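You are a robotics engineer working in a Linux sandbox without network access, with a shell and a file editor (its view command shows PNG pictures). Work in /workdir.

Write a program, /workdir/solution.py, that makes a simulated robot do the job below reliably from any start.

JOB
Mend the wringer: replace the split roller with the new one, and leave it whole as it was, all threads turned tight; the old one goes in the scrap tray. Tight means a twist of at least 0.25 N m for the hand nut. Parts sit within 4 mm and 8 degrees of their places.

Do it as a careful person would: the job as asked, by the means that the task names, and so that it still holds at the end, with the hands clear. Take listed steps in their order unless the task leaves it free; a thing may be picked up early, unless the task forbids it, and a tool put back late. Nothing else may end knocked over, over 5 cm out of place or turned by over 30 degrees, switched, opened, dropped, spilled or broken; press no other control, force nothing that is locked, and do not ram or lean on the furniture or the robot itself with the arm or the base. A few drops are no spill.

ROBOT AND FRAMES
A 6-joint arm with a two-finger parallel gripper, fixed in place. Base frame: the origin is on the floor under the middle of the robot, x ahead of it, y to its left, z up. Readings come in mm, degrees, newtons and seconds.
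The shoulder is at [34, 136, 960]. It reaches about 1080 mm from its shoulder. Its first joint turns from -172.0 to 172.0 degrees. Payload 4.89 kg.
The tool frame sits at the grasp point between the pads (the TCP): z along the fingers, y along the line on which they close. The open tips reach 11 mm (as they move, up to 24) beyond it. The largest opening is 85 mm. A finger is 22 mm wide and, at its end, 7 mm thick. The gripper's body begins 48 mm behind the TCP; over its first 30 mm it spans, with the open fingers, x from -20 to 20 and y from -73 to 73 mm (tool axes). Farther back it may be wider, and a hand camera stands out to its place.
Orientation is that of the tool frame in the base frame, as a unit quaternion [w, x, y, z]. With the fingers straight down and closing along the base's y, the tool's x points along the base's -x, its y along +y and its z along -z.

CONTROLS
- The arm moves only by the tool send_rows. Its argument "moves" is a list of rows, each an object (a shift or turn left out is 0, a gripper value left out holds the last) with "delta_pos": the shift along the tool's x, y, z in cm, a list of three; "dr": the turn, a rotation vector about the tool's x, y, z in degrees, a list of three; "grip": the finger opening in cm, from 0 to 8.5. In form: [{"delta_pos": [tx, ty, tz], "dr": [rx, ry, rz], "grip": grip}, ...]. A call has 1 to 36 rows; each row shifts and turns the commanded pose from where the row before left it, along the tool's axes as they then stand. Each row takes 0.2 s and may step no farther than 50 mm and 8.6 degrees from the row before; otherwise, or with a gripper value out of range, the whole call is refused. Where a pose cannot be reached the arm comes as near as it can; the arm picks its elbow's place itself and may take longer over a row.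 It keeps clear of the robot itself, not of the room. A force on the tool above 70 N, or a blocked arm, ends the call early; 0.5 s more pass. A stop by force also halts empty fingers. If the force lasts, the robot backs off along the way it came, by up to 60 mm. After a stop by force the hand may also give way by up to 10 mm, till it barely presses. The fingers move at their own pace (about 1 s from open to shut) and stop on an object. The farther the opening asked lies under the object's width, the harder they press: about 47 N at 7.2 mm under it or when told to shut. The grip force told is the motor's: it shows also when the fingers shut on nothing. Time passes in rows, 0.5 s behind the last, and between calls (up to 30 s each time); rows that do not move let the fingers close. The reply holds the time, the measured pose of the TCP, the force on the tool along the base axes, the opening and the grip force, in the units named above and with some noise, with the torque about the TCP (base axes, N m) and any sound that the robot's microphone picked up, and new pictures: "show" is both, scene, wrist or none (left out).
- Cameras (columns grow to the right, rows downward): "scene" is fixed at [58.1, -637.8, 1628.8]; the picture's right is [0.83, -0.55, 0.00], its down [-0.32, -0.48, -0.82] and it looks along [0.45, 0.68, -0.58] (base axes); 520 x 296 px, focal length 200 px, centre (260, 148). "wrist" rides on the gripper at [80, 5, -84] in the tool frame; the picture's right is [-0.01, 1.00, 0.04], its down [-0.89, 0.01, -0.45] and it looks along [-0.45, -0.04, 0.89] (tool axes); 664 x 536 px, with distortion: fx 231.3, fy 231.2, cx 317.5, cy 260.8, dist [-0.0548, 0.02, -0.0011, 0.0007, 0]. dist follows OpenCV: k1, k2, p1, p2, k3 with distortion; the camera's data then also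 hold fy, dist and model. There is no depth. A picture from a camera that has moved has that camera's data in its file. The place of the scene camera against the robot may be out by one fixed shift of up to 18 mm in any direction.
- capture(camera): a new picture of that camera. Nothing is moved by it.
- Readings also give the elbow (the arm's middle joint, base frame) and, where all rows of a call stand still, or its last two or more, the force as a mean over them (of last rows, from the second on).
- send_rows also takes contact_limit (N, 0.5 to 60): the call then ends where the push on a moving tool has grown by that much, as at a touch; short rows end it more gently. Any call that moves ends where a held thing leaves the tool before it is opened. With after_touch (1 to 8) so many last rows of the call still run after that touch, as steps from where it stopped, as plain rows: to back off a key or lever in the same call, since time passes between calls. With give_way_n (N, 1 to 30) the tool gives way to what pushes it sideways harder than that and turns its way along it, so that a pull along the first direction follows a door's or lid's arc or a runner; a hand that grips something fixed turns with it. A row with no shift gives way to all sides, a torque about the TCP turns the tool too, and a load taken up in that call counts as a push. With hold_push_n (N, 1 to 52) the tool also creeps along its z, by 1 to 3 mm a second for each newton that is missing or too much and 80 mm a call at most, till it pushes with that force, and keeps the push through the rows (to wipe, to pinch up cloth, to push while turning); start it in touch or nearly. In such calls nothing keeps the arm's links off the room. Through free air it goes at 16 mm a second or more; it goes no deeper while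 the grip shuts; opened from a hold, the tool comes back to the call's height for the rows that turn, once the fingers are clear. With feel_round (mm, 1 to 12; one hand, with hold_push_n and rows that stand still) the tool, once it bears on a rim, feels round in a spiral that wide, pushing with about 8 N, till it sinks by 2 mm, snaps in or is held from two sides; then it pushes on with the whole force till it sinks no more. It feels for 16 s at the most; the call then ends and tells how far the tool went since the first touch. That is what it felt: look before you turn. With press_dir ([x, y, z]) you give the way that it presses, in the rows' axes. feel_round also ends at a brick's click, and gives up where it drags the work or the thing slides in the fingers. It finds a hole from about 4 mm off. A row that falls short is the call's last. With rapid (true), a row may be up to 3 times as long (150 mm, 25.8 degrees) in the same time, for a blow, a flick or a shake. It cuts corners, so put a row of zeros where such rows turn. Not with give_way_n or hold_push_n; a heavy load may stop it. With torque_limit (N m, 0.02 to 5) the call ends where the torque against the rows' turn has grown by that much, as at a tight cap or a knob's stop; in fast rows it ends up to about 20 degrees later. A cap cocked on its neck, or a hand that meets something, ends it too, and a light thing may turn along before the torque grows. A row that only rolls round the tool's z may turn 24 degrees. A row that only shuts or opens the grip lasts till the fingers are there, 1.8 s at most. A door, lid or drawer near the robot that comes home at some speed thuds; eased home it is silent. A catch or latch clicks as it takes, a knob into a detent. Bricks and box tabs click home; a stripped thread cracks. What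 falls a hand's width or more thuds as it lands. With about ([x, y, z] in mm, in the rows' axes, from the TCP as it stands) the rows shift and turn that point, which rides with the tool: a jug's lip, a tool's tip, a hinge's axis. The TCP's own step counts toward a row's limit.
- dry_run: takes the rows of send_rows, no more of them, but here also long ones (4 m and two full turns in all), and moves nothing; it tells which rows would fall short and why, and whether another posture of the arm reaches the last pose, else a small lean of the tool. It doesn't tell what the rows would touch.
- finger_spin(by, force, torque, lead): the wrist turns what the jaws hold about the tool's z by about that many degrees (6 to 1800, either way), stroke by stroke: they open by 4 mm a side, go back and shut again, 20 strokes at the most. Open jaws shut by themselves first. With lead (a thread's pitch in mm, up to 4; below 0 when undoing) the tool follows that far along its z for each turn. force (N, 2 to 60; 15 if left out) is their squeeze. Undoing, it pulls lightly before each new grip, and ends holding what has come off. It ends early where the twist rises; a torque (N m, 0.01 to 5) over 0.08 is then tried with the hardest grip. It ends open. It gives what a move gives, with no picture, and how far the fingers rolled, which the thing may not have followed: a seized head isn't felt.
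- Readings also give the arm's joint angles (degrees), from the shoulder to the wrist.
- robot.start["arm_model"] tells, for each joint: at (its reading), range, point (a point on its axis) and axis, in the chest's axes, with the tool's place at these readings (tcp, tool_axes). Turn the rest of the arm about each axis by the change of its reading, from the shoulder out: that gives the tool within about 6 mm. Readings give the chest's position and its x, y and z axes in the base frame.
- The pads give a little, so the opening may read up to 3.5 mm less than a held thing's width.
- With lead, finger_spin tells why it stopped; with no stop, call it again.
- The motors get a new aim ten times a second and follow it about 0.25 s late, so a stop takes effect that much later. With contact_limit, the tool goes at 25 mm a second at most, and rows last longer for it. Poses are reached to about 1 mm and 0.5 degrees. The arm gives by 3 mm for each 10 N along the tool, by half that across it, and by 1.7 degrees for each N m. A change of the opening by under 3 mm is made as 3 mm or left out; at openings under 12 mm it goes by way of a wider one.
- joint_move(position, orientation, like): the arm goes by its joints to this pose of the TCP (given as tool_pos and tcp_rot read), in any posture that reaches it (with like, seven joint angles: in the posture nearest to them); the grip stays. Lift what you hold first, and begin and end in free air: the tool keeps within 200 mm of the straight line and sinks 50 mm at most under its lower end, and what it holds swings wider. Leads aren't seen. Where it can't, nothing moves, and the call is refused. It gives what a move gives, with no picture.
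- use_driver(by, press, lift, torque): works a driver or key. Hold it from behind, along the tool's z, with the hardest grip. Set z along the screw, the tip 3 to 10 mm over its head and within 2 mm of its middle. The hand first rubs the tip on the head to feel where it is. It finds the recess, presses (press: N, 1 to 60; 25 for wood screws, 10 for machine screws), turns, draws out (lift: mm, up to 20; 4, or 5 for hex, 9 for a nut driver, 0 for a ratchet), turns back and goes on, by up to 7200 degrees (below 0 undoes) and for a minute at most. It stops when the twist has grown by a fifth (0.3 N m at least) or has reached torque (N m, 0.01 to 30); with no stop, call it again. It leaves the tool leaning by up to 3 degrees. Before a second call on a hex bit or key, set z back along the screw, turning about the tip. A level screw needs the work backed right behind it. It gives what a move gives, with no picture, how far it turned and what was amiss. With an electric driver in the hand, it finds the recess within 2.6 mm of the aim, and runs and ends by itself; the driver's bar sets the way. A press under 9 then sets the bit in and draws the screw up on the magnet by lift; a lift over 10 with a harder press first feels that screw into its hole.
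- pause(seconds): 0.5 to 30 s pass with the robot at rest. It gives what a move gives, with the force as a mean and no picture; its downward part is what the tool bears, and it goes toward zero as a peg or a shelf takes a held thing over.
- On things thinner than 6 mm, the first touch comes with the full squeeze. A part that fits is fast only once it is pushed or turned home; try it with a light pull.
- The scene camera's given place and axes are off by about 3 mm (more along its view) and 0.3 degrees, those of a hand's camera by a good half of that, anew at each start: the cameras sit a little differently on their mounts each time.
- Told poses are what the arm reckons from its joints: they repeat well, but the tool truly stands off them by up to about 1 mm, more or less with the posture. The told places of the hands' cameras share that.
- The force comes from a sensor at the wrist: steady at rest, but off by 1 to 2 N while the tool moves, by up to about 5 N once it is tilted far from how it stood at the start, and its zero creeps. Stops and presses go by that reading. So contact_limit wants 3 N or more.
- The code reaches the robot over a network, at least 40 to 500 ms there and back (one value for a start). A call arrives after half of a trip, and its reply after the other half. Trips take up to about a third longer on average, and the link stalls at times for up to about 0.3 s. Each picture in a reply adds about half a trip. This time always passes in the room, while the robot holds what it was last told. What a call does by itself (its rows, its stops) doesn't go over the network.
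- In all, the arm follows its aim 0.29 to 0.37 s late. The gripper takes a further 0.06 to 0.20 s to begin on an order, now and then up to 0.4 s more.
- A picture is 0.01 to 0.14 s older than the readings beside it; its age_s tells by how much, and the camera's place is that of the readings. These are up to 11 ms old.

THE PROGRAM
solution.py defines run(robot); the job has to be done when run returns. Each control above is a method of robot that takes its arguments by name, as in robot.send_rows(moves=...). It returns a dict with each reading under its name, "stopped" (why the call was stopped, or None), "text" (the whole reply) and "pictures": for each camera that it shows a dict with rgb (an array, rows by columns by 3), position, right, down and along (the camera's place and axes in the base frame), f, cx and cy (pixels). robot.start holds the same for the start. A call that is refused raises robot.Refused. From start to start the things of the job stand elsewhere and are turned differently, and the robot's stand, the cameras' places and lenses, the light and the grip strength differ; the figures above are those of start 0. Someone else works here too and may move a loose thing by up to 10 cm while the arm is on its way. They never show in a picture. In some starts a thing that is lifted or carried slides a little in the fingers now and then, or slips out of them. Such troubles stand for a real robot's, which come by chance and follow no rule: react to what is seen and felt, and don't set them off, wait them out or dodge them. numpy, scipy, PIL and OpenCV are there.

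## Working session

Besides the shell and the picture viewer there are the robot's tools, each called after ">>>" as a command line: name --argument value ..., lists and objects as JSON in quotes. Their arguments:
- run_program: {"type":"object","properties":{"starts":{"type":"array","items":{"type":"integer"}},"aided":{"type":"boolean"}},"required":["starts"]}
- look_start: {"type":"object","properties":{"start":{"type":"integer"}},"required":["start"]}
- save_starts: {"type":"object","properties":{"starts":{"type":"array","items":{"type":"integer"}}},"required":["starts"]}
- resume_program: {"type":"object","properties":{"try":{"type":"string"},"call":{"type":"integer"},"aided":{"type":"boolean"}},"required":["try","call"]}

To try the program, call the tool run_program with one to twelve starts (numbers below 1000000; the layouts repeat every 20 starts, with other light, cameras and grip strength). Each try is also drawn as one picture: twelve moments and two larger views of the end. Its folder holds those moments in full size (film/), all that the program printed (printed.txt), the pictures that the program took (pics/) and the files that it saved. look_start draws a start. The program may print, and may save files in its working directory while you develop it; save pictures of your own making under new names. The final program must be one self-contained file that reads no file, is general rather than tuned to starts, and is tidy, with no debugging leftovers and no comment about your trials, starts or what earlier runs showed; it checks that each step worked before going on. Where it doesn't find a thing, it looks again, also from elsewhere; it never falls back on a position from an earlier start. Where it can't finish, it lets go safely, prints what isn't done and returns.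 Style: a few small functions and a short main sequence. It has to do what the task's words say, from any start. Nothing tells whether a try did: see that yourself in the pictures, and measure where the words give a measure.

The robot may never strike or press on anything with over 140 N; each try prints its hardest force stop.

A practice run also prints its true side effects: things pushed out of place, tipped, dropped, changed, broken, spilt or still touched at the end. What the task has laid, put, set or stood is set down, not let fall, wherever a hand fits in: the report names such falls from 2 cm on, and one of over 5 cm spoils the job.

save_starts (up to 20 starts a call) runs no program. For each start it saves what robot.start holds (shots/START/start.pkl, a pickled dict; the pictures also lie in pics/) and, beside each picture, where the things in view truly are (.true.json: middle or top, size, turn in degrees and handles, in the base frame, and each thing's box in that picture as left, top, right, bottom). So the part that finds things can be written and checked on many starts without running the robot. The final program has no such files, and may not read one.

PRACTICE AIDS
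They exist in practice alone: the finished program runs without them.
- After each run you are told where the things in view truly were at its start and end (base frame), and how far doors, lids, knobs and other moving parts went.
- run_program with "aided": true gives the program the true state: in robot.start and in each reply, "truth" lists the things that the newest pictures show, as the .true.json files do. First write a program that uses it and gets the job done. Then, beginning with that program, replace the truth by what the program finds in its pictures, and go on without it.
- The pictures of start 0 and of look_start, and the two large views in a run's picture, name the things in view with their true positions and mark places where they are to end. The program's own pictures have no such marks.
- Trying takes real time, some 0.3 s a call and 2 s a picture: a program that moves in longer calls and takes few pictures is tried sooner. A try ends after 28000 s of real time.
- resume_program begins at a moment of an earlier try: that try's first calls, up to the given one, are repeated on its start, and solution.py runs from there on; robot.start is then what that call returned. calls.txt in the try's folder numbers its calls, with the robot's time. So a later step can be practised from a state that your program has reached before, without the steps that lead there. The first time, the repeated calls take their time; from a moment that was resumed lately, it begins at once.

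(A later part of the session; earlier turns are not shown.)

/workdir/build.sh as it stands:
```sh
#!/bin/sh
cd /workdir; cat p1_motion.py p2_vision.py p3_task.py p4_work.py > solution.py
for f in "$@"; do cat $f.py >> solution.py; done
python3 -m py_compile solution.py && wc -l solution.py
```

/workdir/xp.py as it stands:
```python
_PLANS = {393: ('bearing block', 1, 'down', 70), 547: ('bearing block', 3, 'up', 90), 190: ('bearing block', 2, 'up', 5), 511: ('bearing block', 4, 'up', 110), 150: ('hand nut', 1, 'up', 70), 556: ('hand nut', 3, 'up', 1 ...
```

```bash
cd /workdir && cat dbg.py stats.py x2.py plans.py; ./build.sh dbg
```

```text
# ================= DEBUG HOOKS
import time as _t, traceback as _tb
np.set_printoptions(precision=2, suppress=True, linewidth=220)
_L = open('log.txt', 'w'); _G = {'n': 0, 't': 0, 'truth': None, 'pic': 0, 'depth': 0}
def _log(*a):
    print('%4d %4.0f' % (_G['n'], _G['t']), ' ' * _G['depth'], *a, file=_L, flush=True)
def _p(P): return np.r_[place(P), rotation_of(P)].round(1)
class _R:
    def __init__(s, r): s.r = r; s.start = r.start; s.Refused = r.Refused; _G['truth'] = r.start.get('truth'); s.fix()
    def fix(s):
        if 'wrist' not in s.start.get('pictures', {}) or 'tool_pos' not in s.start: s.start = s.send_rows(moves=[{}], show='wrist')
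    def __getattr__(s, n):
        def f(**k):
            rep = getattr(s.r, n)(**k); _G['n'] += 1; _G['t'] = rep.get('time_s', _G['t'])
            if n == 'capture' and rep.get('truth'): _G['truth'] = rep['truth']
            if rep.get('stopped') and not any(w in rep['stopped'] for w in ('as much as was asked',)): _log('STOP', rep['stopped'], rep['width'])
            for line in rep['text'].splitlines():
                if any(w in line for w in ('sound', 'heard', 'short')): _log('TEXT', line[:200])
            return rep
        return f
def _true(pose):
    if not _G['truth']: return ''
    t = min(_G['truth'], key=lambda t: length((np.array(t.get('centre', t.get('top'))) - place(pose) - Z*9) * [1, 1, .7]))
    return '%s err %s yaw %.1f' % (t['name'], (place(pose) - t.get('centre', t.get('top'))).round(1), wrap(yaw_of(pose) - t.get('yaw', 0), 90))
def _wrap(name, show=None):
    f = globals()[name]
    def g(*a, **k):
        if not show: _log('>', name, *[x.name for x in a if isinstance(x, Part)])
        _G['depth'] += 1
        try: r = f(*a, **k)
        except (Trouble, Defeat) as e: _log('TROUBLE', name, e); _G['failed'] = True; raise
        finally: _G['depth'] -= 1
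        if show: show(r, *a, **k)
        return r
    g.__name__ = name; globals()[name] = g
def _draw(view, solids, col, im):
    for _, c in solids:
        for p in view.project(blend(c, *view.outline(c))): cv2.circle(im, tuple(np.int32(p * 16).tolist()), 8, col, -1, shift=4)
def _picture(views, solids, poses):
    ims = []
    for view in views:
        im = np.uint8(np.clip(view.image * [130, 150, 170], 0, 255))[:, :, ::-1].copy(); im[view.hidden, 0] = 120; ims.append(im)
        for pose, col in zip(poses, ((0, 255, 0), (0, 0, 255))):
            if pose is not None: _draw(view, posed(solids, pose), col, im)
    _G['pic'] += 1; cv2.imwrite('f%03d_%d.jpg' % (_G['n'], _G['pic']), np.hstack(ims))
def _fit(r, views, solids, pose, pivot, spread, reaches):
    if reaches[0] < 20: return _G.setdefault('fits', []).append(r)
    _picture(views, solids, [r[0], pose]); _log('held#%d' % _G['pic'], _p(inverse(pose) @ r[0]), 'q%.2f' % r[1], _true(r[0]))
_wrap('fit_pose', _fit)
def _rec(r, b, views, p):
    fits = _G.pop('fits', []); sc = sorted([(q + likeness(views, p, P), q) for P, q in fits])[::-1]
    _picture(views, p.solids, [r]); _log('recognised#%d' % _G['pic'], p.name, len(views), 'of', len(sc), np.array(sc[:1]).ravel(), *([None] if r is None else [place(r).round(), r[:3, 2], _true(r)]))
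def _wr(r, b, *a): _G['bench'] = b; _log('wringer k%.3f' % b.size, _true(b.bar.home), 'expect z', round(-9 * b.size, 1), _p(b.mount))
_wrap('measure_wringer', _wr); _wrap('touch_wringer', _wr)
_wrap('exact_wringer', lambda r, *a: _log('exact q%.2f' % r[3]))
_wrap('choose_grip', lambda r, b, p, *a: _log('grip', _p(p.grip @ DOWN), 'tool z', (p.pose @ p.grip)[:3, 2], np.round(posture(p.pose @ p.grip)), 'room %.0f' % p.room))
_wrap('parking_spot', lambda r, b, p, *a: _log('spot', place(inverse(b.frame) @ r)))
for _n in ('take_off', 'scrap', 'put_in', 'find', 'lower_in', 'tighten', 'set_down', 'free_hand', 'tip_up', 'put_spring_on'):
    if _n in globals(): _wrap(_n)
_wrap('likeness', lambda r, v, s, m, g=20: g > 20 and _log('agreement %.2f' % r))
_wrap('agreement', lambda r, v, s, g: g == 0 and _log('coverage %.2f' % r))
_wrap('recognise', _rec)
_feel, _grip = Arm.feel, Arm.grip
def _f(s, pose, *a, **k):
    r = _feel(s, pose, *a, **k); _log('feel', a, r, (place(s.pose) - place(pose)).round(1), s.force, 'w', s.width); return r
def _g(s, o):
    tq = s.torque[2]; r = _grip(s, o)
    if o == 0 or abs(tq) > .15: _log('grip', round(o), r, s.force, 'tq before', tq)
    return r
Arm.feel, Arm.grip = _f, _g
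import pickle as _pk, base64 as _b64
def _save(name):
    f = globals()[name]
    def g(*a):
        b = next(x for x in a if isinstance(x, Bench))
        if _G['depth'] == 0: _pk.dump(({k: v for k, v in vars(b).items() if k in ('frame', 'size', 'mount')}, [{k: v for k, v in vars(p).items() if k in ('pose', 'home', 'fitted', 'rise', 'fell')} for p in b.parts + [b.tray]]), open('state%d.pkl' % _G['n'], 'wb'))
        return f(*a)
    g.__name__ = name; globals()[name] = g
for _n in ('take_off', 'scrap', 'put_in', 'tighten'): _save(_n)
def _restore(robot, text):
    d, ps = _pk.loads(_b64.b64decode(text)); b = _G['bench'] = Bench(robot); b.mount = d['mount']; b.set_wringer(d['frame'], d['size'])
    for p, v in zip(b.parts + [b.tray], ps): vars(p).update(v)
    return b
_run = run
def run(robot):
    t0 = _t.time()
    try: _run(_R(robot))
    except Exception: _log(_tb.format_exc()); print(_tb.format_exc()[-600:])
    if _G.get('failed'):
        try:
            b = _G['bench']; b.look(); b.arm.move(raised(b.arm.aim, 60)); b.held = None if b.arm.width < 10 else b.held
            b.look_at(apply(b.frame, [0, -100, 0]), 460); robot.capture(camera='scene')
        except Exception as e: _log('post', e)
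    _log('END real %.0f cpu %.0f' % (_t.time() - t0, _t.process_time()))
import glob,re,collections,sys,numpy as np
D=collections.defaultdict(list)
for f in sorted(sum((glob.glob(f'runs/{r}_*/log.txt') for r in sys.argv[1:]),[])):
    for l in open(f):
        m=re.search(r'recognised#\d+ (.*) (\d) of \d+ \[ *(\S+) +(\S+) *\] \[.*\] \[.*\] (.*) err \[(.*)\]',l)
        if m: D[m[1],m[2]].append((float(m[3]),round(float(np.hypot(*list(map(float,m[6].split()))[:2])),1),f.split('/')[1][2:].replace('_start','.')+'@'+l.split()[0]))
for k,v in sorted(D.items()): print(k,len(v),'low',sorted(v)[:3],'med',np.median([a[0] for a in v]),'err',sorted(v,key=lambda a:-a[1])[:2])

# ================= practice drops: plan = (name, nth carry, phase, mm)
_follow = Arm.follow
def _dropping(s, poses, opening=None, **lim):
    b = _G.get('bench'); plan = _G.get('plan')
    if plan and b and b.held and not lim and len(poses) > 6 and b.held.name == plan[0] and (plan[0] != 'split roller' or plan[2] == 'up' or poses[-1][2, 3] < b.table + 150):
        _G['carry'] = _G.get('carry', 0) + 1
        if _G['carry'] == plan[1]:
            if plan[2] == 'up': way = between(s.aim, raised(s.aim, plan[3]), 42, 8)
            else: way = poses + between(poses[-1], raised(poses[-1], plan[3] + .1), 42, 8)
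            _log('DROP', plan, place(inverse(b.frame) @ way[-1]))
            _follow(s, way); _follow(s, [s.aim @ turn([1, 2, 0])] * 2); _follow(s, [s.aim] * 3, b.held.width + 6); s.grip(b.held.width - 7)
            s.stopped = 'practice drop'; s.aim = s.pose
            return False
    return _follow(s, poses, opening, **lim)
Arm.follow = _dropping
_run0 = _run
def _run(robot):
    _G['plan'] = _PLANS.get(round(robot.start['tool_pos'][0]))
    _run0(robot)
import pickle,sys
P=eval(sys.argv[1]); N={'n':'hand nut','b':'bearing block','t':'top bar','o':'split roller','r':'new roller'}
d={round(pickle.load(open(f'shots/{s}/start.pkl','rb'))['tool_pos'][0]):(N[p[0]],)+p[1:] for s,p in P.items()}
assert len(d)==len(P)
open('xp.py','w').write('_PLANS = %r\n'%d)
1348 solution.py
```

>>> run_program --starts '[100,101,102,103,104,106,107,109,110,111,113,116]' --aided true

```text
start 100: the program ran to its end; ended at 846 s after 335 calls; force stops 0; side effects: none; picture: runs/021_start100/film.png
truly, at the start (base frame, mm): new roller middle [656.0, 513.0, 806.0], turned 0.0 degrees; bearing block middle [748.0, 346.0, 920.0], turned -80.0 degrees; bearing block middle [789.0, 101.0, 920.0], turned -80.0 degrees; top bar middle [768.0, 223.0, 975.0], turned -80.0 degrees; hand nut middle [723.0, 342.0, 995.0], turned 120.0 degrees; hand nut middle [814.0, 105.0, 993.0], turned -80.0 degrees; split roller middle [768.0, 223.0, 891.0], turned -80.0 degrees; wring scrap top [740.0, -140.0, 781.0], turned -88.0 degrees
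truly, at the end (base frame, mm): new roller middle [768.0, 223.0, 891.0], turned -80.0 degrees; bearing block middle [747.0, 346.0, 920.0], turned -80.0 degrees; bearing block middle [789.0, 101.0, 920.0], turned -80.0 degrees; top bar middle [768.0, 224.0, 975.0], turned -81.0 degrees; hand nut middle [723.0, 342.0, 993.0], turned -114.0 degrees; hand nut middle [814.0, 105.0, 993.0], turned 37.0 degrees; split roller middle [743.0, -140.0, 802.0], turned 2.0 degrees; wring scrap top [741.0, -140.0, 781.0], turned -88.0 degrees; wringer crank middle [770.0, 211.0, 846.0], turned to 0.0 degrees (shut 0.0, open 360.0); scrap tray middle [741.0, -140.0, 792.0], turned -88.0 degrees
truly, parts that move: wringer crank turns from 0 (shut) to 360 (open) degrees: 0 at the start, 0 to 0 on the way, 0 at the end
The wringer is mended.

start 101: the program ran to its end; ended at 875 s after 377 calls; force stops 0; side effects: none; picture: runs/021_start101/film.png
truly, at the start (base frame, mm): new roller middle [788.0, -407.0, 716.0], turned 124.0 degrees; bearing block middle [764.0, -468.0, 822.0], turned -126.0 degrees; pressure spring middle [764.0, -468.0, 847.0], turned -126.0 degrees; bearing block middle [637.0, -644.0, 822.0], turned -126.0 degrees; top bar middle [700.0, -556.0, 869.0], turned -126.0 degrees; hand nut middle [746.0, -455.0, 886.0], turned -157.0 degrees; hand nut middle [655.0, -657.0, 887.0], turned 119.0 degrees; split roller middle [700.0, -556.0, 797.0], turned -126.0 degrees; wring scrap top [542.0, -889.0, 701.0], turned -140.0 degrees; wringer crank middle [694.0, -565.0, 758.0], turned to 0.0 degrees (shut 0.0, open 360.0)
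truly, at the end (base frame, mm): new roller middle [699.0, -557.0, 797.0], turned 54.0 degrees; bearing block middle [637.0, -644.0, 822.0], turned -126.0 degrees; top bar middle [702.0, -556.0, 869.0], turned -126.0 degrees; hand nut middle [746.0, -455.0, 886.0], turned -154.0 degrees; hand nut middle [655.0, -657.0, 885.0], turned 157.0 degrees; split roller middle [537.0, -886.0, 719.0], turned 130.0 degrees; wring scrap top [542.0, -890.0, 701.0], turned -140.0 degrees; wringer crank middle [694.0, -565.0, 758.0], turned to 0.0 degrees (shut 0.0, open 360.0)
truly, parts that move: wringer crank turns from 0 (shut) to 360 (open) degrees: 0 at the start, 0 to 0 on the way, 0 at the end
Trouble: the bearing block did not go into its place
The wringer is mended.

start 102: the program ran to its end; ended at 840 s after 348 calls; force stops 0; side effects: none; picture: runs/021_start102/film.png
truly, at the start (base frame, mm): new roller middle [760.0, -306.0, 820.0], turned -54.0 degrees; bearing block middle [691.0, -426.0, 938.0], turned -139.0 degrees; pressure spring middle [691.0, -426.0, 969.0], turned -139.0 degrees; bearing block middle [497.0, -598.0, 938.0], turned -139.0 degrees; top bar middle [594.0, -512.0, 995.0], turned -139.0 degrees; hand nut middle [674.0, -407.0, 1015.0], turned 16.0 degrees; hand nut middle [514.0, -617.0, 1016.0], turned -132.0 degrees; split roller middle [594.0, -512.0, 909.0], turned -139.0 degrees; wring scrap top [291.0, -864.0, 794.0], turned -111.0 degrees
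truly, at the end (base frame, mm): new roller middle [592.0, -512.0, 908.0], turned -139.0 degrees; bearing block middle [691.0, -426.0, 938.0], turned -139.0 degrees; bearing block middle [497.0, -598.0, 938.0], turned -139.0 degrees; top bar middle [594.0, -513.0, 995.0], turned -139.0 degrees; hand nut middle [674.0, -407.0, 1015.0], turned 128.0 degrees; hand nut middle [514.0, -617.0, 1015.0], turned 43.0 degrees; split roller middle [296.0, -865.0, 816.0], turned -21.0 degrees; wringer crank middle [584.0, -521.0, 862.0], turned to 0.0 degrees (shut 0.0, open 360.0)
truly, parts that move: wringer crank turns from 0 (shut) to 360 (open) degrees: 0 at the start, 0 to 0 on the way, 0 at the end
The wringer is mended.

start 103: the program ran to its end; ended at 1144 s after 427 calls; force stops 0; side effects: none; picture: runs/021_start103/film.png
truly, at the start (base frame, mm): new roller middle [473.0, -597.0, 736.0], turned -21.0 degrees; bearing block middle [526.0, -691.0, 849.0], turned -148.0 degrees; bearing block middle [329.0, -814.0, 849.0], turned -148.0 degrees; pressure spring middle [329.0, -814.0, 876.0], turned -148.0 degrees; top bar middle [428.0, -753.0, 900.0], turned -148.0 degrees; hand nut middle [514.0, -672.0, 919.0], turned 110.0 degrees; hand nut middle [342.0, -834.0, 918.0], turned -148.0 degrees; split roller middle [428.0, -753.0, 822.0], turned -148.0 degrees; wring scrap top [208.0, -977.0, 720.0], turned -148.0 degrees
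truly, at the end (base frame, mm): new roller middle [426.0, -753.0, 822.0], turned 32.0 degrees; bearing block middle [527.0, -691.0, 849.0], turned -148.0 degrees; bearing block middle [329.0, -814.0, 849.0], turned -148.0 degrees; top bar middle [428.0, -753.0, 900.0], turned -148.0 degrees; hand nut middle [514.0, -672.0, 917.0], turned 7.0 degrees; hand nut middle [342.0, -834.0, 917.0], turned -37.0 degrees; split roller middle [199.0, -975.0, 740.0], turned 122.0 degrees; wring scrap top [208.0, -977.0, 720.0], turned -148.0 degrees; wringer crank middle [418.0, -759.0, 781.0], turned to 0.0 degrees (shut 0.0, open 360.0); scrap tray middle [208.0, -977.0, 730.0], turned -148.0 degrees
truly, parts that move: wringer crank turns from 0 (shut) to 360 (open) degrees: 0 at the start, 0 to 0 on the way, 0 at the end
The wringer is mended.

start 104: the program ran to its end; ended at 1142 s after 500 calls; force stops 0; side effects: none; picture: runs/021_start104/film.png
truly, at the start (base frame, mm): new roller middle [502.0, -470.0, 791.0], turned 38.0 degrees; bearing block middle [703.0, -430.0, 913.0], turned -134.0 degrees; pressure spring middle [703.0, -430.0, 942.0], turned -134.0 degrees; top bar middle [618.0, -520.0, 967.0], turned -134.0 degrees; hand nut middle [685.0, -413.0, 987.0], turned -103.0 degrees; split roller middle [618.0, -520.0, 884.0], turned -134.0 degrees; wring scrap top [402.0, -843.0, 775.0], turned -146.0 degrees
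truly, at the end (base frame, mm): new roller middle [617.0, -521.0, 884.0], turned 46.0 degrees; bearing block middle [531.0, -610.0, 913.0], turned -134.0 degrees; top bar middle [619.0, -520.0, 967.0], turned -134.0 degrees; hand nut middle [550.0, -627.0, 986.0], turned 106.0 degrees; split roller middle [398.0, -837.0, 795.0], turned 124.0 degrees; wring scrap top [402.0, -843.0, 775.0], turned -146.0 degrees; wringer crank middle [609.0, -529.0, 840.0], turned to 0.0 degrees (shut 0.0, open 360.0); scrap tray middle [402.0, -843.0, 785.0], turned -146.0 degrees
truly, parts that move: wringer crank turns from 0 (shut) to 360 (open) degrees: 0 at the start, 0 to 0 on the way, 0 at the end
The wringer is mended.

start 106: the program ran to its end; ended at 991 s after 365 calls; force stops 0; side effects: none; picture: runs/021_start106/film.png
truly, at the start (base frame, mm): new roller middle [611.0, -463.0, 745.0], turned -58.0 degrees; bearing block middle [593.0, -590.0, 860.0], turned -149.0 degrees; pressure spring middle [593.0, -590.0, 888.0], turned -149.0 degrees; top bar middle [493.0, -651.0, 912.0], turned -149.0 degrees; hand nut middle [581.0, -570.0, 932.0], turned -172.0 degrees; split roller middle [493.0, -651.0, 833.0], turned -149.0 degrees; wring scrap top [109.0, -806.0, 729.0], turned -148.0 degrees
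truly, at the end (base frame, mm): new roller middle [492.0, -653.0, 833.0], turned -149.0 degrees; bearing block middle [593.0, -590.0, 860.0], turned -149.0 degrees; bearing block middle [391.0, -713.0, 860.0], turned -149.0 degrees; top bar middle [493.0, -652.0, 912.0], turned -149.0 degrees; hand nut middle [404.0, -733.0, 929.0], turned 4.0 degrees; split roller middle [120.0, -806.0, 748.0], turned -58.0 degrees; wring scrap top [110.0, -807.0, 729.0], turned -148.0 degrees; wringer crank middle [483.0, -658.0, 790.0], turned to 0.0 degrees (shut 0.0, open 360.0)
truly, parts that move: wringer crank turns from 0 (shut) to 360 (open) degrees: 0 at the start, 0 to 0 on the way, 0 at the end
The wringer is mended.

start 107: the program ran to its end; ended at 958 s after 375 calls; force stops 0; side effects: none; picture: runs/021_start107/film.png
truly, at the start (base frame, mm): new roller middle [677.0, -405.0, 805.0], turned -67.0 degrees; bearing block middle [635.0, -529.0, 933.0], turned -146.0 degrees; pressure spring middle [635.0, -529.0, 964.0], turned -146.0 degrees; bearing block middle [417.0, -675.0, 933.0], turned -146.0 degrees; top bar middle [526.0, -602.0, 991.0], turned -146.0 degrees; hand nut middle [621.0, -507.0, 1013.0], turned 132.0 degrees; hand nut middle [432.0, -696.0, 1011.0], turned -24.0 degrees; split roller middle [526.0, -602.0, 903.0], turned -146.0 degrees; wring scrap top [203.0, -816.0, 787.0], turned -163.0 degrees
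truly, at the end (base frame, mm): new roller middle [526.0, -602.0, 903.0], turned -146.0 degrees; bearing block middle [636.0, -529.0, 933.0], turned -146.0 degrees; bearing block middle [417.0, -675.0, 933.0], turned -146.0 degrees; top bar middle [527.0, -602.0, 991.0], turned -146.0 degrees; hand nut middle [621.0, -507.0, 1010.0], turned -61.0 degrees; hand nut middle [432.0, -696.0, 1010.0], turned 137.0 degrees; split roller middle [204.0, -820.0, 809.0], turned -73.0 degrees; wring scrap top [203.0, -816.0, 787.0], turned -163.0 degrees; wringer crank middle [515.0, -609.0, 856.0], turned to 0.0 degrees (shut 0.0, open 360.0)
truly, parts that move: wringer crank turns from 0 (shut) to 360 (open) degrees: 0 at the start, 0 to 0 on the way, 0 at the end
The wringer is mended.

start 109: the program ran to its end; ended at 926 s after 356 calls; force stops 0; side effects: none; picture: runs/021_start109/film.png
truly, at the start (base frame, mm): new roller middle [556.0, -353.0, 811.0], turned -55.0 degrees; bearing block middle [582.0, -462.0, 932.0], turned -133.0 degrees; bearing block middle [412.0, -642.0, 932.0], turned -133.0 degrees; top bar middle [497.0, -552.0, 986.0], turned -133.0 degrees; hand nut middle [564.0, -445.0, 1006.0], turned -112.0 degrees; split roller middle [497.0, -552.0, 903.0], turned -133.0 degrees; wring scrap top [292.0, -864.0, 794.0], turned -134.0 degrees
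truly, at the end (base frame, mm): new roller middle [496.0, -553.0, 903.0], turned -133.0 degrees; bearing block middle [581.0, -462.0, 932.0], turned -133.0 degrees; bearing block middle [411.0, -643.0, 932.0], turned -133.0 degrees; top bar middle [497.0, -553.0, 986.0], turned -133.0 degrees; hand nut middle [564.0, -445.0, 1005.0], turned 43.0 degrees; hand nut middle [430.0, -659.0, 1005.0], turned -90.0 degrees; split roller middle [291.0, -861.0, 814.0], turned -44.0 degrees; wring scrap top [292.0, -865.0, 794.0], turned -134.0 degrees; wringer crank middle [488.0, -561.0, 859.0], turned to 0.0 degrees (shut 0.0, open 360.0); scrap tray middle [292.0, -865.0, 805.0], turned -134.0 degrees
truly, parts that move: wringer crank turns from 0 (shut) to 360 (open) degrees: 0 at the start, 0 to 0 on the way, 0 at the end
The wringer is mended.

start 110: the program ran to its end; ended at 906 s after 363 calls; force stops 0; side effects: none; picture: runs/021_start110/film.png
truly, at the start (base frame, mm): new roller middle [826.0, -265.0, 803.0], turned -54.0 degrees; bearing block middle [580.0, -539.0, 941.0], turned -139.0 degrees; bearing block middle [366.0, -721.0, 941.0], turned -139.0 degrees; pressure spring middle [366.0, -721.0, 974.0], turned -139.0 degrees; top bar middle [473.0, -630.0, 1002.0], turned -139.0 degrees; hand nut middle [561.0, -517.0, 1024.0], turned 95.0 degrees; hand nut middle [384.0, -743.0, 1024.0], turned -46.0 degrees; split roller middle [473.0, -630.0, 908.0], turned -139.0 degrees; wring scrap top [73.0, -853.0, 784.0], turned -141.0 degrees
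truly, at the end (base frame, mm): new roller middle [472.0, -632.0, 908.0], turned -139.0 degrees; bearing block middle [580.0, -538.0, 941.0], turned -140.0 degrees; bearing block middle [366.0, -722.0, 941.0], turned -139.0 degrees; top bar middle [473.0, -631.0, 1002.0], turned -140.0 degrees; hand nut middle [561.0, -517.0, 1023.0], turned 9.0 degrees; hand nut middle [384.0, -743.0, 1023.0], turned -92.0 degrees; split roller middle [74.0, -855.0, 808.0], turned -51.0 degrees; wring scrap top [73.0, -853.0, 784.0], turned -141.0 degrees; wringer crank middle [462.0, -639.0, 858.0], turned to 0.0 degrees (shut 0.0, open 360.0)
truly, parts that move: wringer crank turns from 0 (shut) to 360 (open) degrees: 0 at the start, 0 to 0 on the way, 0 at the end
The wringer is mended.

start 111: the program ran to its end; ended at 783 s after 341 calls; force stops 0; side effects: none; picture: runs/021_start111/film.png
truly, at the start (base frame, mm): new roller middle [700.0, -42.0, 735.0], turned -174.0 degrees; bearing block middle [712.0, -112.0, 847.0], turned -103.0 degrees; bearing block middle [660.0, -335.0, 847.0], turned -103.0 degrees; pressure spring middle [660.0, -335.0, 874.0], turned -103.0 degrees; top bar middle [686.0, -223.0, 897.0], turned -103.0 degrees; hand nut middle [689.0, -107.0, 914.0], turned -103.0 degrees; hand nut middle [682.0, -340.0, 915.0], turned 140.0 degrees; split roller middle [686.0, -223.0, 820.0], turned -103.0 degrees; wring scrap top [557.0, -540.0, 719.0], turned -123.0 degrees; scrap tray middle [557.0, -540.0, 729.0], turned -123.0 degrees
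truly, at the end (base frame, mm): new roller middle [685.0, -225.0, 820.0], turned 77.0 degrees; bearing block middle [712.0, -111.0, 847.0], turned -103.0 degrees; bearing block middle [660.0, -336.0, 847.0], turned -103.0 degrees; top bar middle [686.0, -224.0, 897.0], turned -103.0 degrees; hand nut middle [689.0, -107.0, 914.0], turned -24.0 degrees; hand nut middle [682.0, -340.0, 914.0], turned -103.0 degrees; split roller middle [569.0, -530.0, 738.0], turned -33.0 degrees; wring scrap top [558.0, -540.0, 719.0], turned -123.0 degrees; wringer crank middle [683.0, -235.0, 779.0], turned to 0.0 degrees (shut 0.0, open 360.0); scrap tray middle [558.0, -540.0, 729.0], turned -123.0 degrees
truly, parts that move: wringer crank turns from 0 (shut) to 360 (open) degrees: 0 at the start, 0 to 0 on the way, 0 at the end
The wringer is mended.

start 113: the program ran to its end; ended at 882 s after 373 calls; force stops 0; side effects: none; picture: runs/021_start113/film.png
truly, at the start (base frame, mm): new roller middle [875.0, -148.0, 822.0], turned -26.0 degrees; bearing block middle [783.0, -317.0, 945.0], turned -128.0 degrees; pressure spring middle [783.0, -317.0, 977.0], turned -128.0 degrees; bearing block middle [616.0, -530.0, 945.0], turned -128.0 degrees; top bar middle [699.0, -424.0, 1004.0], turned -128.0 degrees; hand nut middle [761.0, -301.0, 1024.0], turned -128.0 degrees; hand nut middle [637.0, -546.0, 1024.0], turned -128.0 degrees; split roller middle [699.0, -424.0, 914.0], turned -128.0 degrees; wring scrap top [559.0, -716.0, 795.0], turned -136.0 degrees
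truly, at the end (base frame, mm): new roller middle [699.0, -424.0, 914.0], turned -128.0 degrees; bearing block middle [783.0, -317.0, 945.0], turned -128.0 degrees; bearing block middle [616.0, -530.0, 945.0], turned -128.0 degrees; top bar middle [699.0, -422.0, 1004.0], turned -128.0 degrees; hand nut middle [761.0, -301.0, 1024.0], turned -175.0 degrees; hand nut middle [637.0, -546.0, 1024.0], turned -130.0 degrees; split roller middle [565.0, -717.0, 818.0], turned -46.0 degrees; wring scrap top [559.0, -717.0, 795.0], turned -136.0 degrees; wringer crank middle [691.0, -434.0, 866.0], turned to 0.0 degrees (shut 0.0, open 360.0)
truly, parts that move: wringer crank turns from 0 (shut) to 360 (open) degrees: 0 at the start, 0 to 0 on the way, 0 at the end
Trouble: the top bar did not come up
Trouble: something is in the way of the top bar
The wringer is mended.

start 116: the program ran to its end; ended at 950 s after 431 calls; force stops 0; side effects: none; picture: runs/021_start116/film.png
truly, at the start (base frame, mm): new roller middle [851.0, -468.0, 719.0], turned -42.0 degrees; bearing block middle [560.0, -659.0, 828.0], turned -149.0 degrees; pressure spring middle [560.0, -659.0, 854.0], turned -149.0 degrees; bearing block middle [369.0, -773.0, 828.0], turned -149.0 degrees; top bar middle [465.0, -716.0, 877.0], turned -149.0 degrees; hand nut middle [548.0, -639.0, 894.0], turned -10.0 degrees; hand nut middle [381.0, -792.0, 893.0], turned -28.0 degrees; split roller middle [465.0, -716.0, 802.0], turned -149.0 degrees; wring scrap top [185.0, -915.0, 704.0], turned -135.0 degrees; wringer crank middle [455.0, -721.0, 762.0], turned to 0.0 degrees (shut 0.0, open 360.0)
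truly, at the end (base frame, mm): new roller middle [463.0, -716.0, 802.0], turned -149.0 degrees; bearing block middle [369.0, -773.0, 828.0], turned -149.0 degrees; top bar middle [465.0, -716.0, 877.0], turned -149.0 degrees; hand nut middle [548.0, -639.0, 893.0], turned 105.0 degrees; hand nut middle [381.0, -792.0, 893.0], turned 140.0 degrees; split roller middle [192.0, -898.0, 723.0], turned 135.0 degrees; wring scrap top [185.0, -915.0, 704.0], turned -135.0 degrees; wringer crank middle [455.0, -721.0, 762.0], turned to 0.0 degrees (shut 0.0, open 360.0); scrap tray middle [185.0, -915.0, 714.0], turned -135.0 degrees
truly, parts that move: wringer crank turns from 0 (shut) to 360 (open) degrees: 0 at the start, 0 to 0 on the way, 0 at the end
Trouble: the top bar did not come up
The wringer is mended.
```

```bash
cd /workdir; mkdir -p bak2; cp p[1-4]_*.py bak2/; python3 stats.py 021; grep -H -E "TROUBLE|STOP|TEXT" runs/021_*/log.txt | cut -c1-190 | grep -v "torque" | head -40; grep -H "None" runs/021_*/log.txt | cut -c1-150 | head -30
```

```text
('bearing block', '1') 26 low [(1.45, 7.1, '1.116@255'), (1.57, 0.9, '1.101@239'), (1.57, 1.4, '1.107@216')] med 1.72 err [(1.45, 7.1, '1.116@255'), (1.65, 4.6, '1.116@202')]
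('hand nut', '1') 24 low [(1.9, 0.6, '1.106@250'), (1.9, 1.4, '1.101@282'), (1.92, 1.4, '1.104@271')] med 1.95 err [(1.92, 1.8, '1.116@297'), (1.9, 1.4, '1.101@282')]
('new roller', '1') 12 low [(1.89, 0.6, '1.110@182'), (1.92, 0.4, '1.102@173'), (1.92, 0.5, '1.100@164')] med 1.93 err [(1.93, 1.9, '1.104@183'), (1.93, 1.8, '1.109@178')]
('new roller', '2') 17 low [(1.85, 1.0, '1.110@176'), (1.85, 1.4, '1.113@172'), (1.86, 1.0, '1.110@180')] med 1.89 err [(1.88, 2.3, '1.116@176'), (1.89, 2.1, '1.109@176')]
('scrap tray', '2') 38 low [(1.63, 2.4, '1.111@148'), (1.74, 2.7, '1.100@143'), (1.76, 2.4, '1.102@140')] med 1.86 err [(1.84, 3.7, '1.110@145'), (1.82, 3.4, '1.100@158')]
('split roller', '2') 12 low [(1.88, 0.6, '1.113@164'), (1.89, 1.1, '1.109@164'), (1.9, 0.8, '1.101@154')] med 1.915 err [(1.91, 1.5, '1.100@154'), (1.93, 1.5, '1.110@168')]
('top bar', '1') 12 low [(1.87, 0.8, '1.113@234'), (1.89, 0.4, '1.110@245'), (1.89, 1.6, '1.109@235')] med 1.92 err [(1.89, 1.6, '1.109@235'), (1.93, 1.1, '1.101@254')]
('top bar', '2') 3 low [(1.71, 0.1, '1.113@245'), (1.72, 0.4, '1.113@255'), (1.75, 4.2, '1.116@281')] med 1.72 err [(1.75, 4.2, '1.116@281'), (1.72, 0.4, '1.113@255')]
('top bar', '3') 3 low [(1.73, 0.8, '1.116@283'), (1.78, 0.3, '1.113@247'), (1.79, 0.7, '1.113@257')] med 1.78 err [(1.73, 0.8, '1.116@283'), (1.79, 0.7, '1.113@257')]
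runs/021_start101/log.txt: 223  520    TROUBLE lower_in the bearing block did not go into its place
runs/021_start101/log.txt: 223  520   TROUBLE put_in the bearing block did not go into its place
runs/021_start101/log.txt: 377  875  TEXT out of reach, approached as far as the arm can: row 2 (row 2: joint 3 at its end (1 is at the shoulder); short by 21.0 mm and 0.0 degrees)
runs/021_start113/log.txt: 239  578   STOP stopped in row 6: the held thing left the tool; the commanded pose is now the measured one 23.9
runs/021_start113/log.txt: 239  578   TROUBLE put_in the top bar did not come up
runs/021_start113/log.txt: 249  600   TROUBLE put_in something is in the way of the top bar
runs/021_start113/log.txt: 373  882  TEXT out of reach, approached as far as the arm can: row 2 (row 2: joint 3 at its end (1 is at the shoulder); short by 28.0 mm and 0.0 degrees)
runs/021_start116/log.txt: 275  619   STOP stopped in row 6: the held thing left the tool; the commanded pose is now the measured one 20.4
runs/021_start116/log.txt: 275  619   TROUBLE put_in the top bar did not come up
runs/021_start116/log.txt: 431  950  TEXT out of reach, approached as far as the arm can: row 2 (row 2: joint 3 at its end (1 is at the shoulder); short by 18.0 mm and 0.0 degrees)
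```

```bash
cd /workdir && grep -B12 -A22 "TROUBLE" runs/021_start113/log.txt | cut -c1-170 | head -70; echo; grep -B6 -A12 "TROUBLE" runs/021_start116/log.txt | cut -c1-170 | head -40
```

```text
 229  560    feel (12, 2.5) False [ 1.  -0.6 -1.5] [ 0.1  1.2 -2.9] w 29.2
 230  562    feel (6, 1.5) True [ 1.  -0.6  6.3] [-0.3  0.8 -1. ] w 29.2
 232  564  > put_in top bar
 232  564   grip [-27.9   0.   26.3  -0.   -0.  180. ] tool z [ 0. -0. -1.] [-43.  85. 446.] room 11
 234  570   recognised#22 top bar 1 of 1 [1.87 0.93] [ 526. -287.  791.] [0. 0. 1.] top bar err [-0.5  0.6 -9.3] yaw 0.6
 234  570   grip [-27.9   0.   26.3  -0.   -0.  180. ] tool z [ 0. -0. -1.] [-43.  86. 446.] room 11
 236  574   feel (8,) False [ 0.9 -0.1  0.4] [ 0.4 -0.1 -0.3] w 49.7
 237  574   agreement 0.95
 237  574   agreement 0.72
 237  574   agreement 0.88
 239  578   STOP stopped in row 6: the held thing left the tool; the commanded pose is now the measured one 23.9
 239  578   feel (25,) True [ 0.1 -0.2  0.6] [-0.2  0.8 -1.3] w 23.9
 239  578   TROUBLE put_in the top bar did not come up
 239  578  > free_hand top bar
 241  581  > put_in top bar
 241  581   > find top bar
 245  588    recognised#23 top bar 2 of 1 [1.71 0.8 ] [ 527. -289.  791.] [0. 0. 1.] top bar err [ 0.   0.1 -9.4] yaw 0.2
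 245  588   grip [-27.9   0.   26.3  -0.   -0.  180. ] tool z [ 0. -0. -1.] [-43.  84. 447.] room 11
 247  595   recognised#24 top bar 3 of 1 [1.78 0.86] [ 527. -289.  791.] [0. 0. 1.] top bar err [-0.3  0.1 -8.9] yaw 0.2
 247  595   grip [-27.9   0.   26.3  -0.   -0.  180. ] tool z [ 0. -0. -1.] [-43.  84. 447.] room 11
 249  600   feel (8,) True [ 1.1 -0.3 13. ] [-1.5  1.9  1.5] w 50.4
 249  600   TROUBLE put_in something is in the way of the top bar
 249  600  > free_hand top bar
 251  602  > put_in top bar
 251  602   > find top bar
 255  610    recognised#25 top bar 2 of 1 [1.72 0.83] [ 603. -243.  792.] [0. 0. 1.] top bar err [-0.3  0.3 -8.4] yaw 0.2
 255  610   grip [27.9  0.  26.3 -0.   0.   0. ] tool z [-0.  0. -1.] [-40. -92. 483.] room 11
 257  616   recognised#26 top bar 3 of 1 [1.79 0.88] [ 603. -244.  791.] [0. 0. 1.] top bar err [ 0.4 -0.6 -8.9] yaw 0.4
 257  616   grip [27.9  0.  26.3 -0.   0.   0. ] tool z [-0.  0. -1.] [-40. -92. 484.] room 11
 259  621   feel (8,) False [ 0.5 -0.4  0.3] [-0.9  0.6 -1.6] w 50.4
 260  621   agreement 0.95
 260  621   agreement 0.73
 260  621   agreement 0.85
 262  625   feel (25,) False [ 0.3 -0.5 -0.1] [-0.7  1.4 -3.4] w 34.7
 262  625   > lower_in top bar
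 264  630    held#27 [ 0.4  1.2  0.6 -0.2  0.7 -0.2] q0.86 top bar err [ 0.5 -1.4 -8.7] yaw 0.0
 266  635    feel (12, 2.5) False [ 0.1  0.1 -0.1] [ 0.5  0.1 -3.5] w 34.7
 267  637    feel (6, 1.5) True [0.4 0.1 9.2] [ 0.5  0.6 -3.4] w 34.5
 269  640  > put_in hand nut
 269  640   grip [ 0.   0.  26.7 -0.   0.   0. ] tool z [ 0.  0. -1.] [-56.  12. 538.] room 8
 271  647   recognised#28 hand nut 1 of 1 [1.96 1.  ] [ 520. -448.  790.] [0. 0. 1.] hand nut err [ -1.4  -0.3 -10.8] yaw -36.4
 271  647   grip [ 0.   0.  26.7 -0.   0.   0. ] tool z [ 0.  0. -1.] [-56.  13. 537.] room 8
 273  651   feel (8,) False [-0.2 -0.7 -0.3] [ 0.1  1.5 -1.6] w 52.0
 274  651   agreement 0.95

 272  615   feel (8,) False [-0.   0.3  0.2] [-0.1  0.7  0.7] w 43.9
 273  615   agreement 0.94
 273  615   agreement 0.63
 273  615   agreement 0.67
 275  619   STOP stopped in row 6: the held thing left the tool; the commanded pose is now the measured one 20.4
 275  619   feel (25,) True [-0.1  0.3 -1.4] [0.2 0.5 0. ] w 20.4
 275  619   TROUBLE put_in the top bar did not come up
 275  619  > free_hand top bar
 277  622  > put_in top bar
 277  622   > find top bar
 281  629    recognised#33 top bar 2 of 1 [1.75 0.84] [ 363. -544.  702.] [-0.14  0.25  0.96] top bar err [ 2.6 -3.3 -6.8] yaw -0.3
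 281  629   grip [ -6.9  -0.   26.8  -0.   -0.  180. ] tool z [ 0.14 -0.25 -0.96] [-74.  75. 435.] room 10
 283  636   recognised#34 top bar 3 of 1 [1.73 0.83] [ 361. -541.  703.] [0. 0. 1.] top bar err [ 0.8 -0.2 -6.4] yaw -0.1
 283  636   grip [ -6.9  -0.   26.8  -0.   -0.  180. ] tool z [ 0. -0. -1.] [-73.  76. 504.] room 11
 285  644   feel (8,) False [-0.4  0.4  0.7] [-0.4  0.3  0.5] w 44.5
 286  644   agreement 0.94
 286  644   agreement 0.63
 286  644   agreement 0.67
 288  648   feel (25,) False [-0.2  0.3  1. ] [-0.1  0.6 -2.7] w 28.3
```

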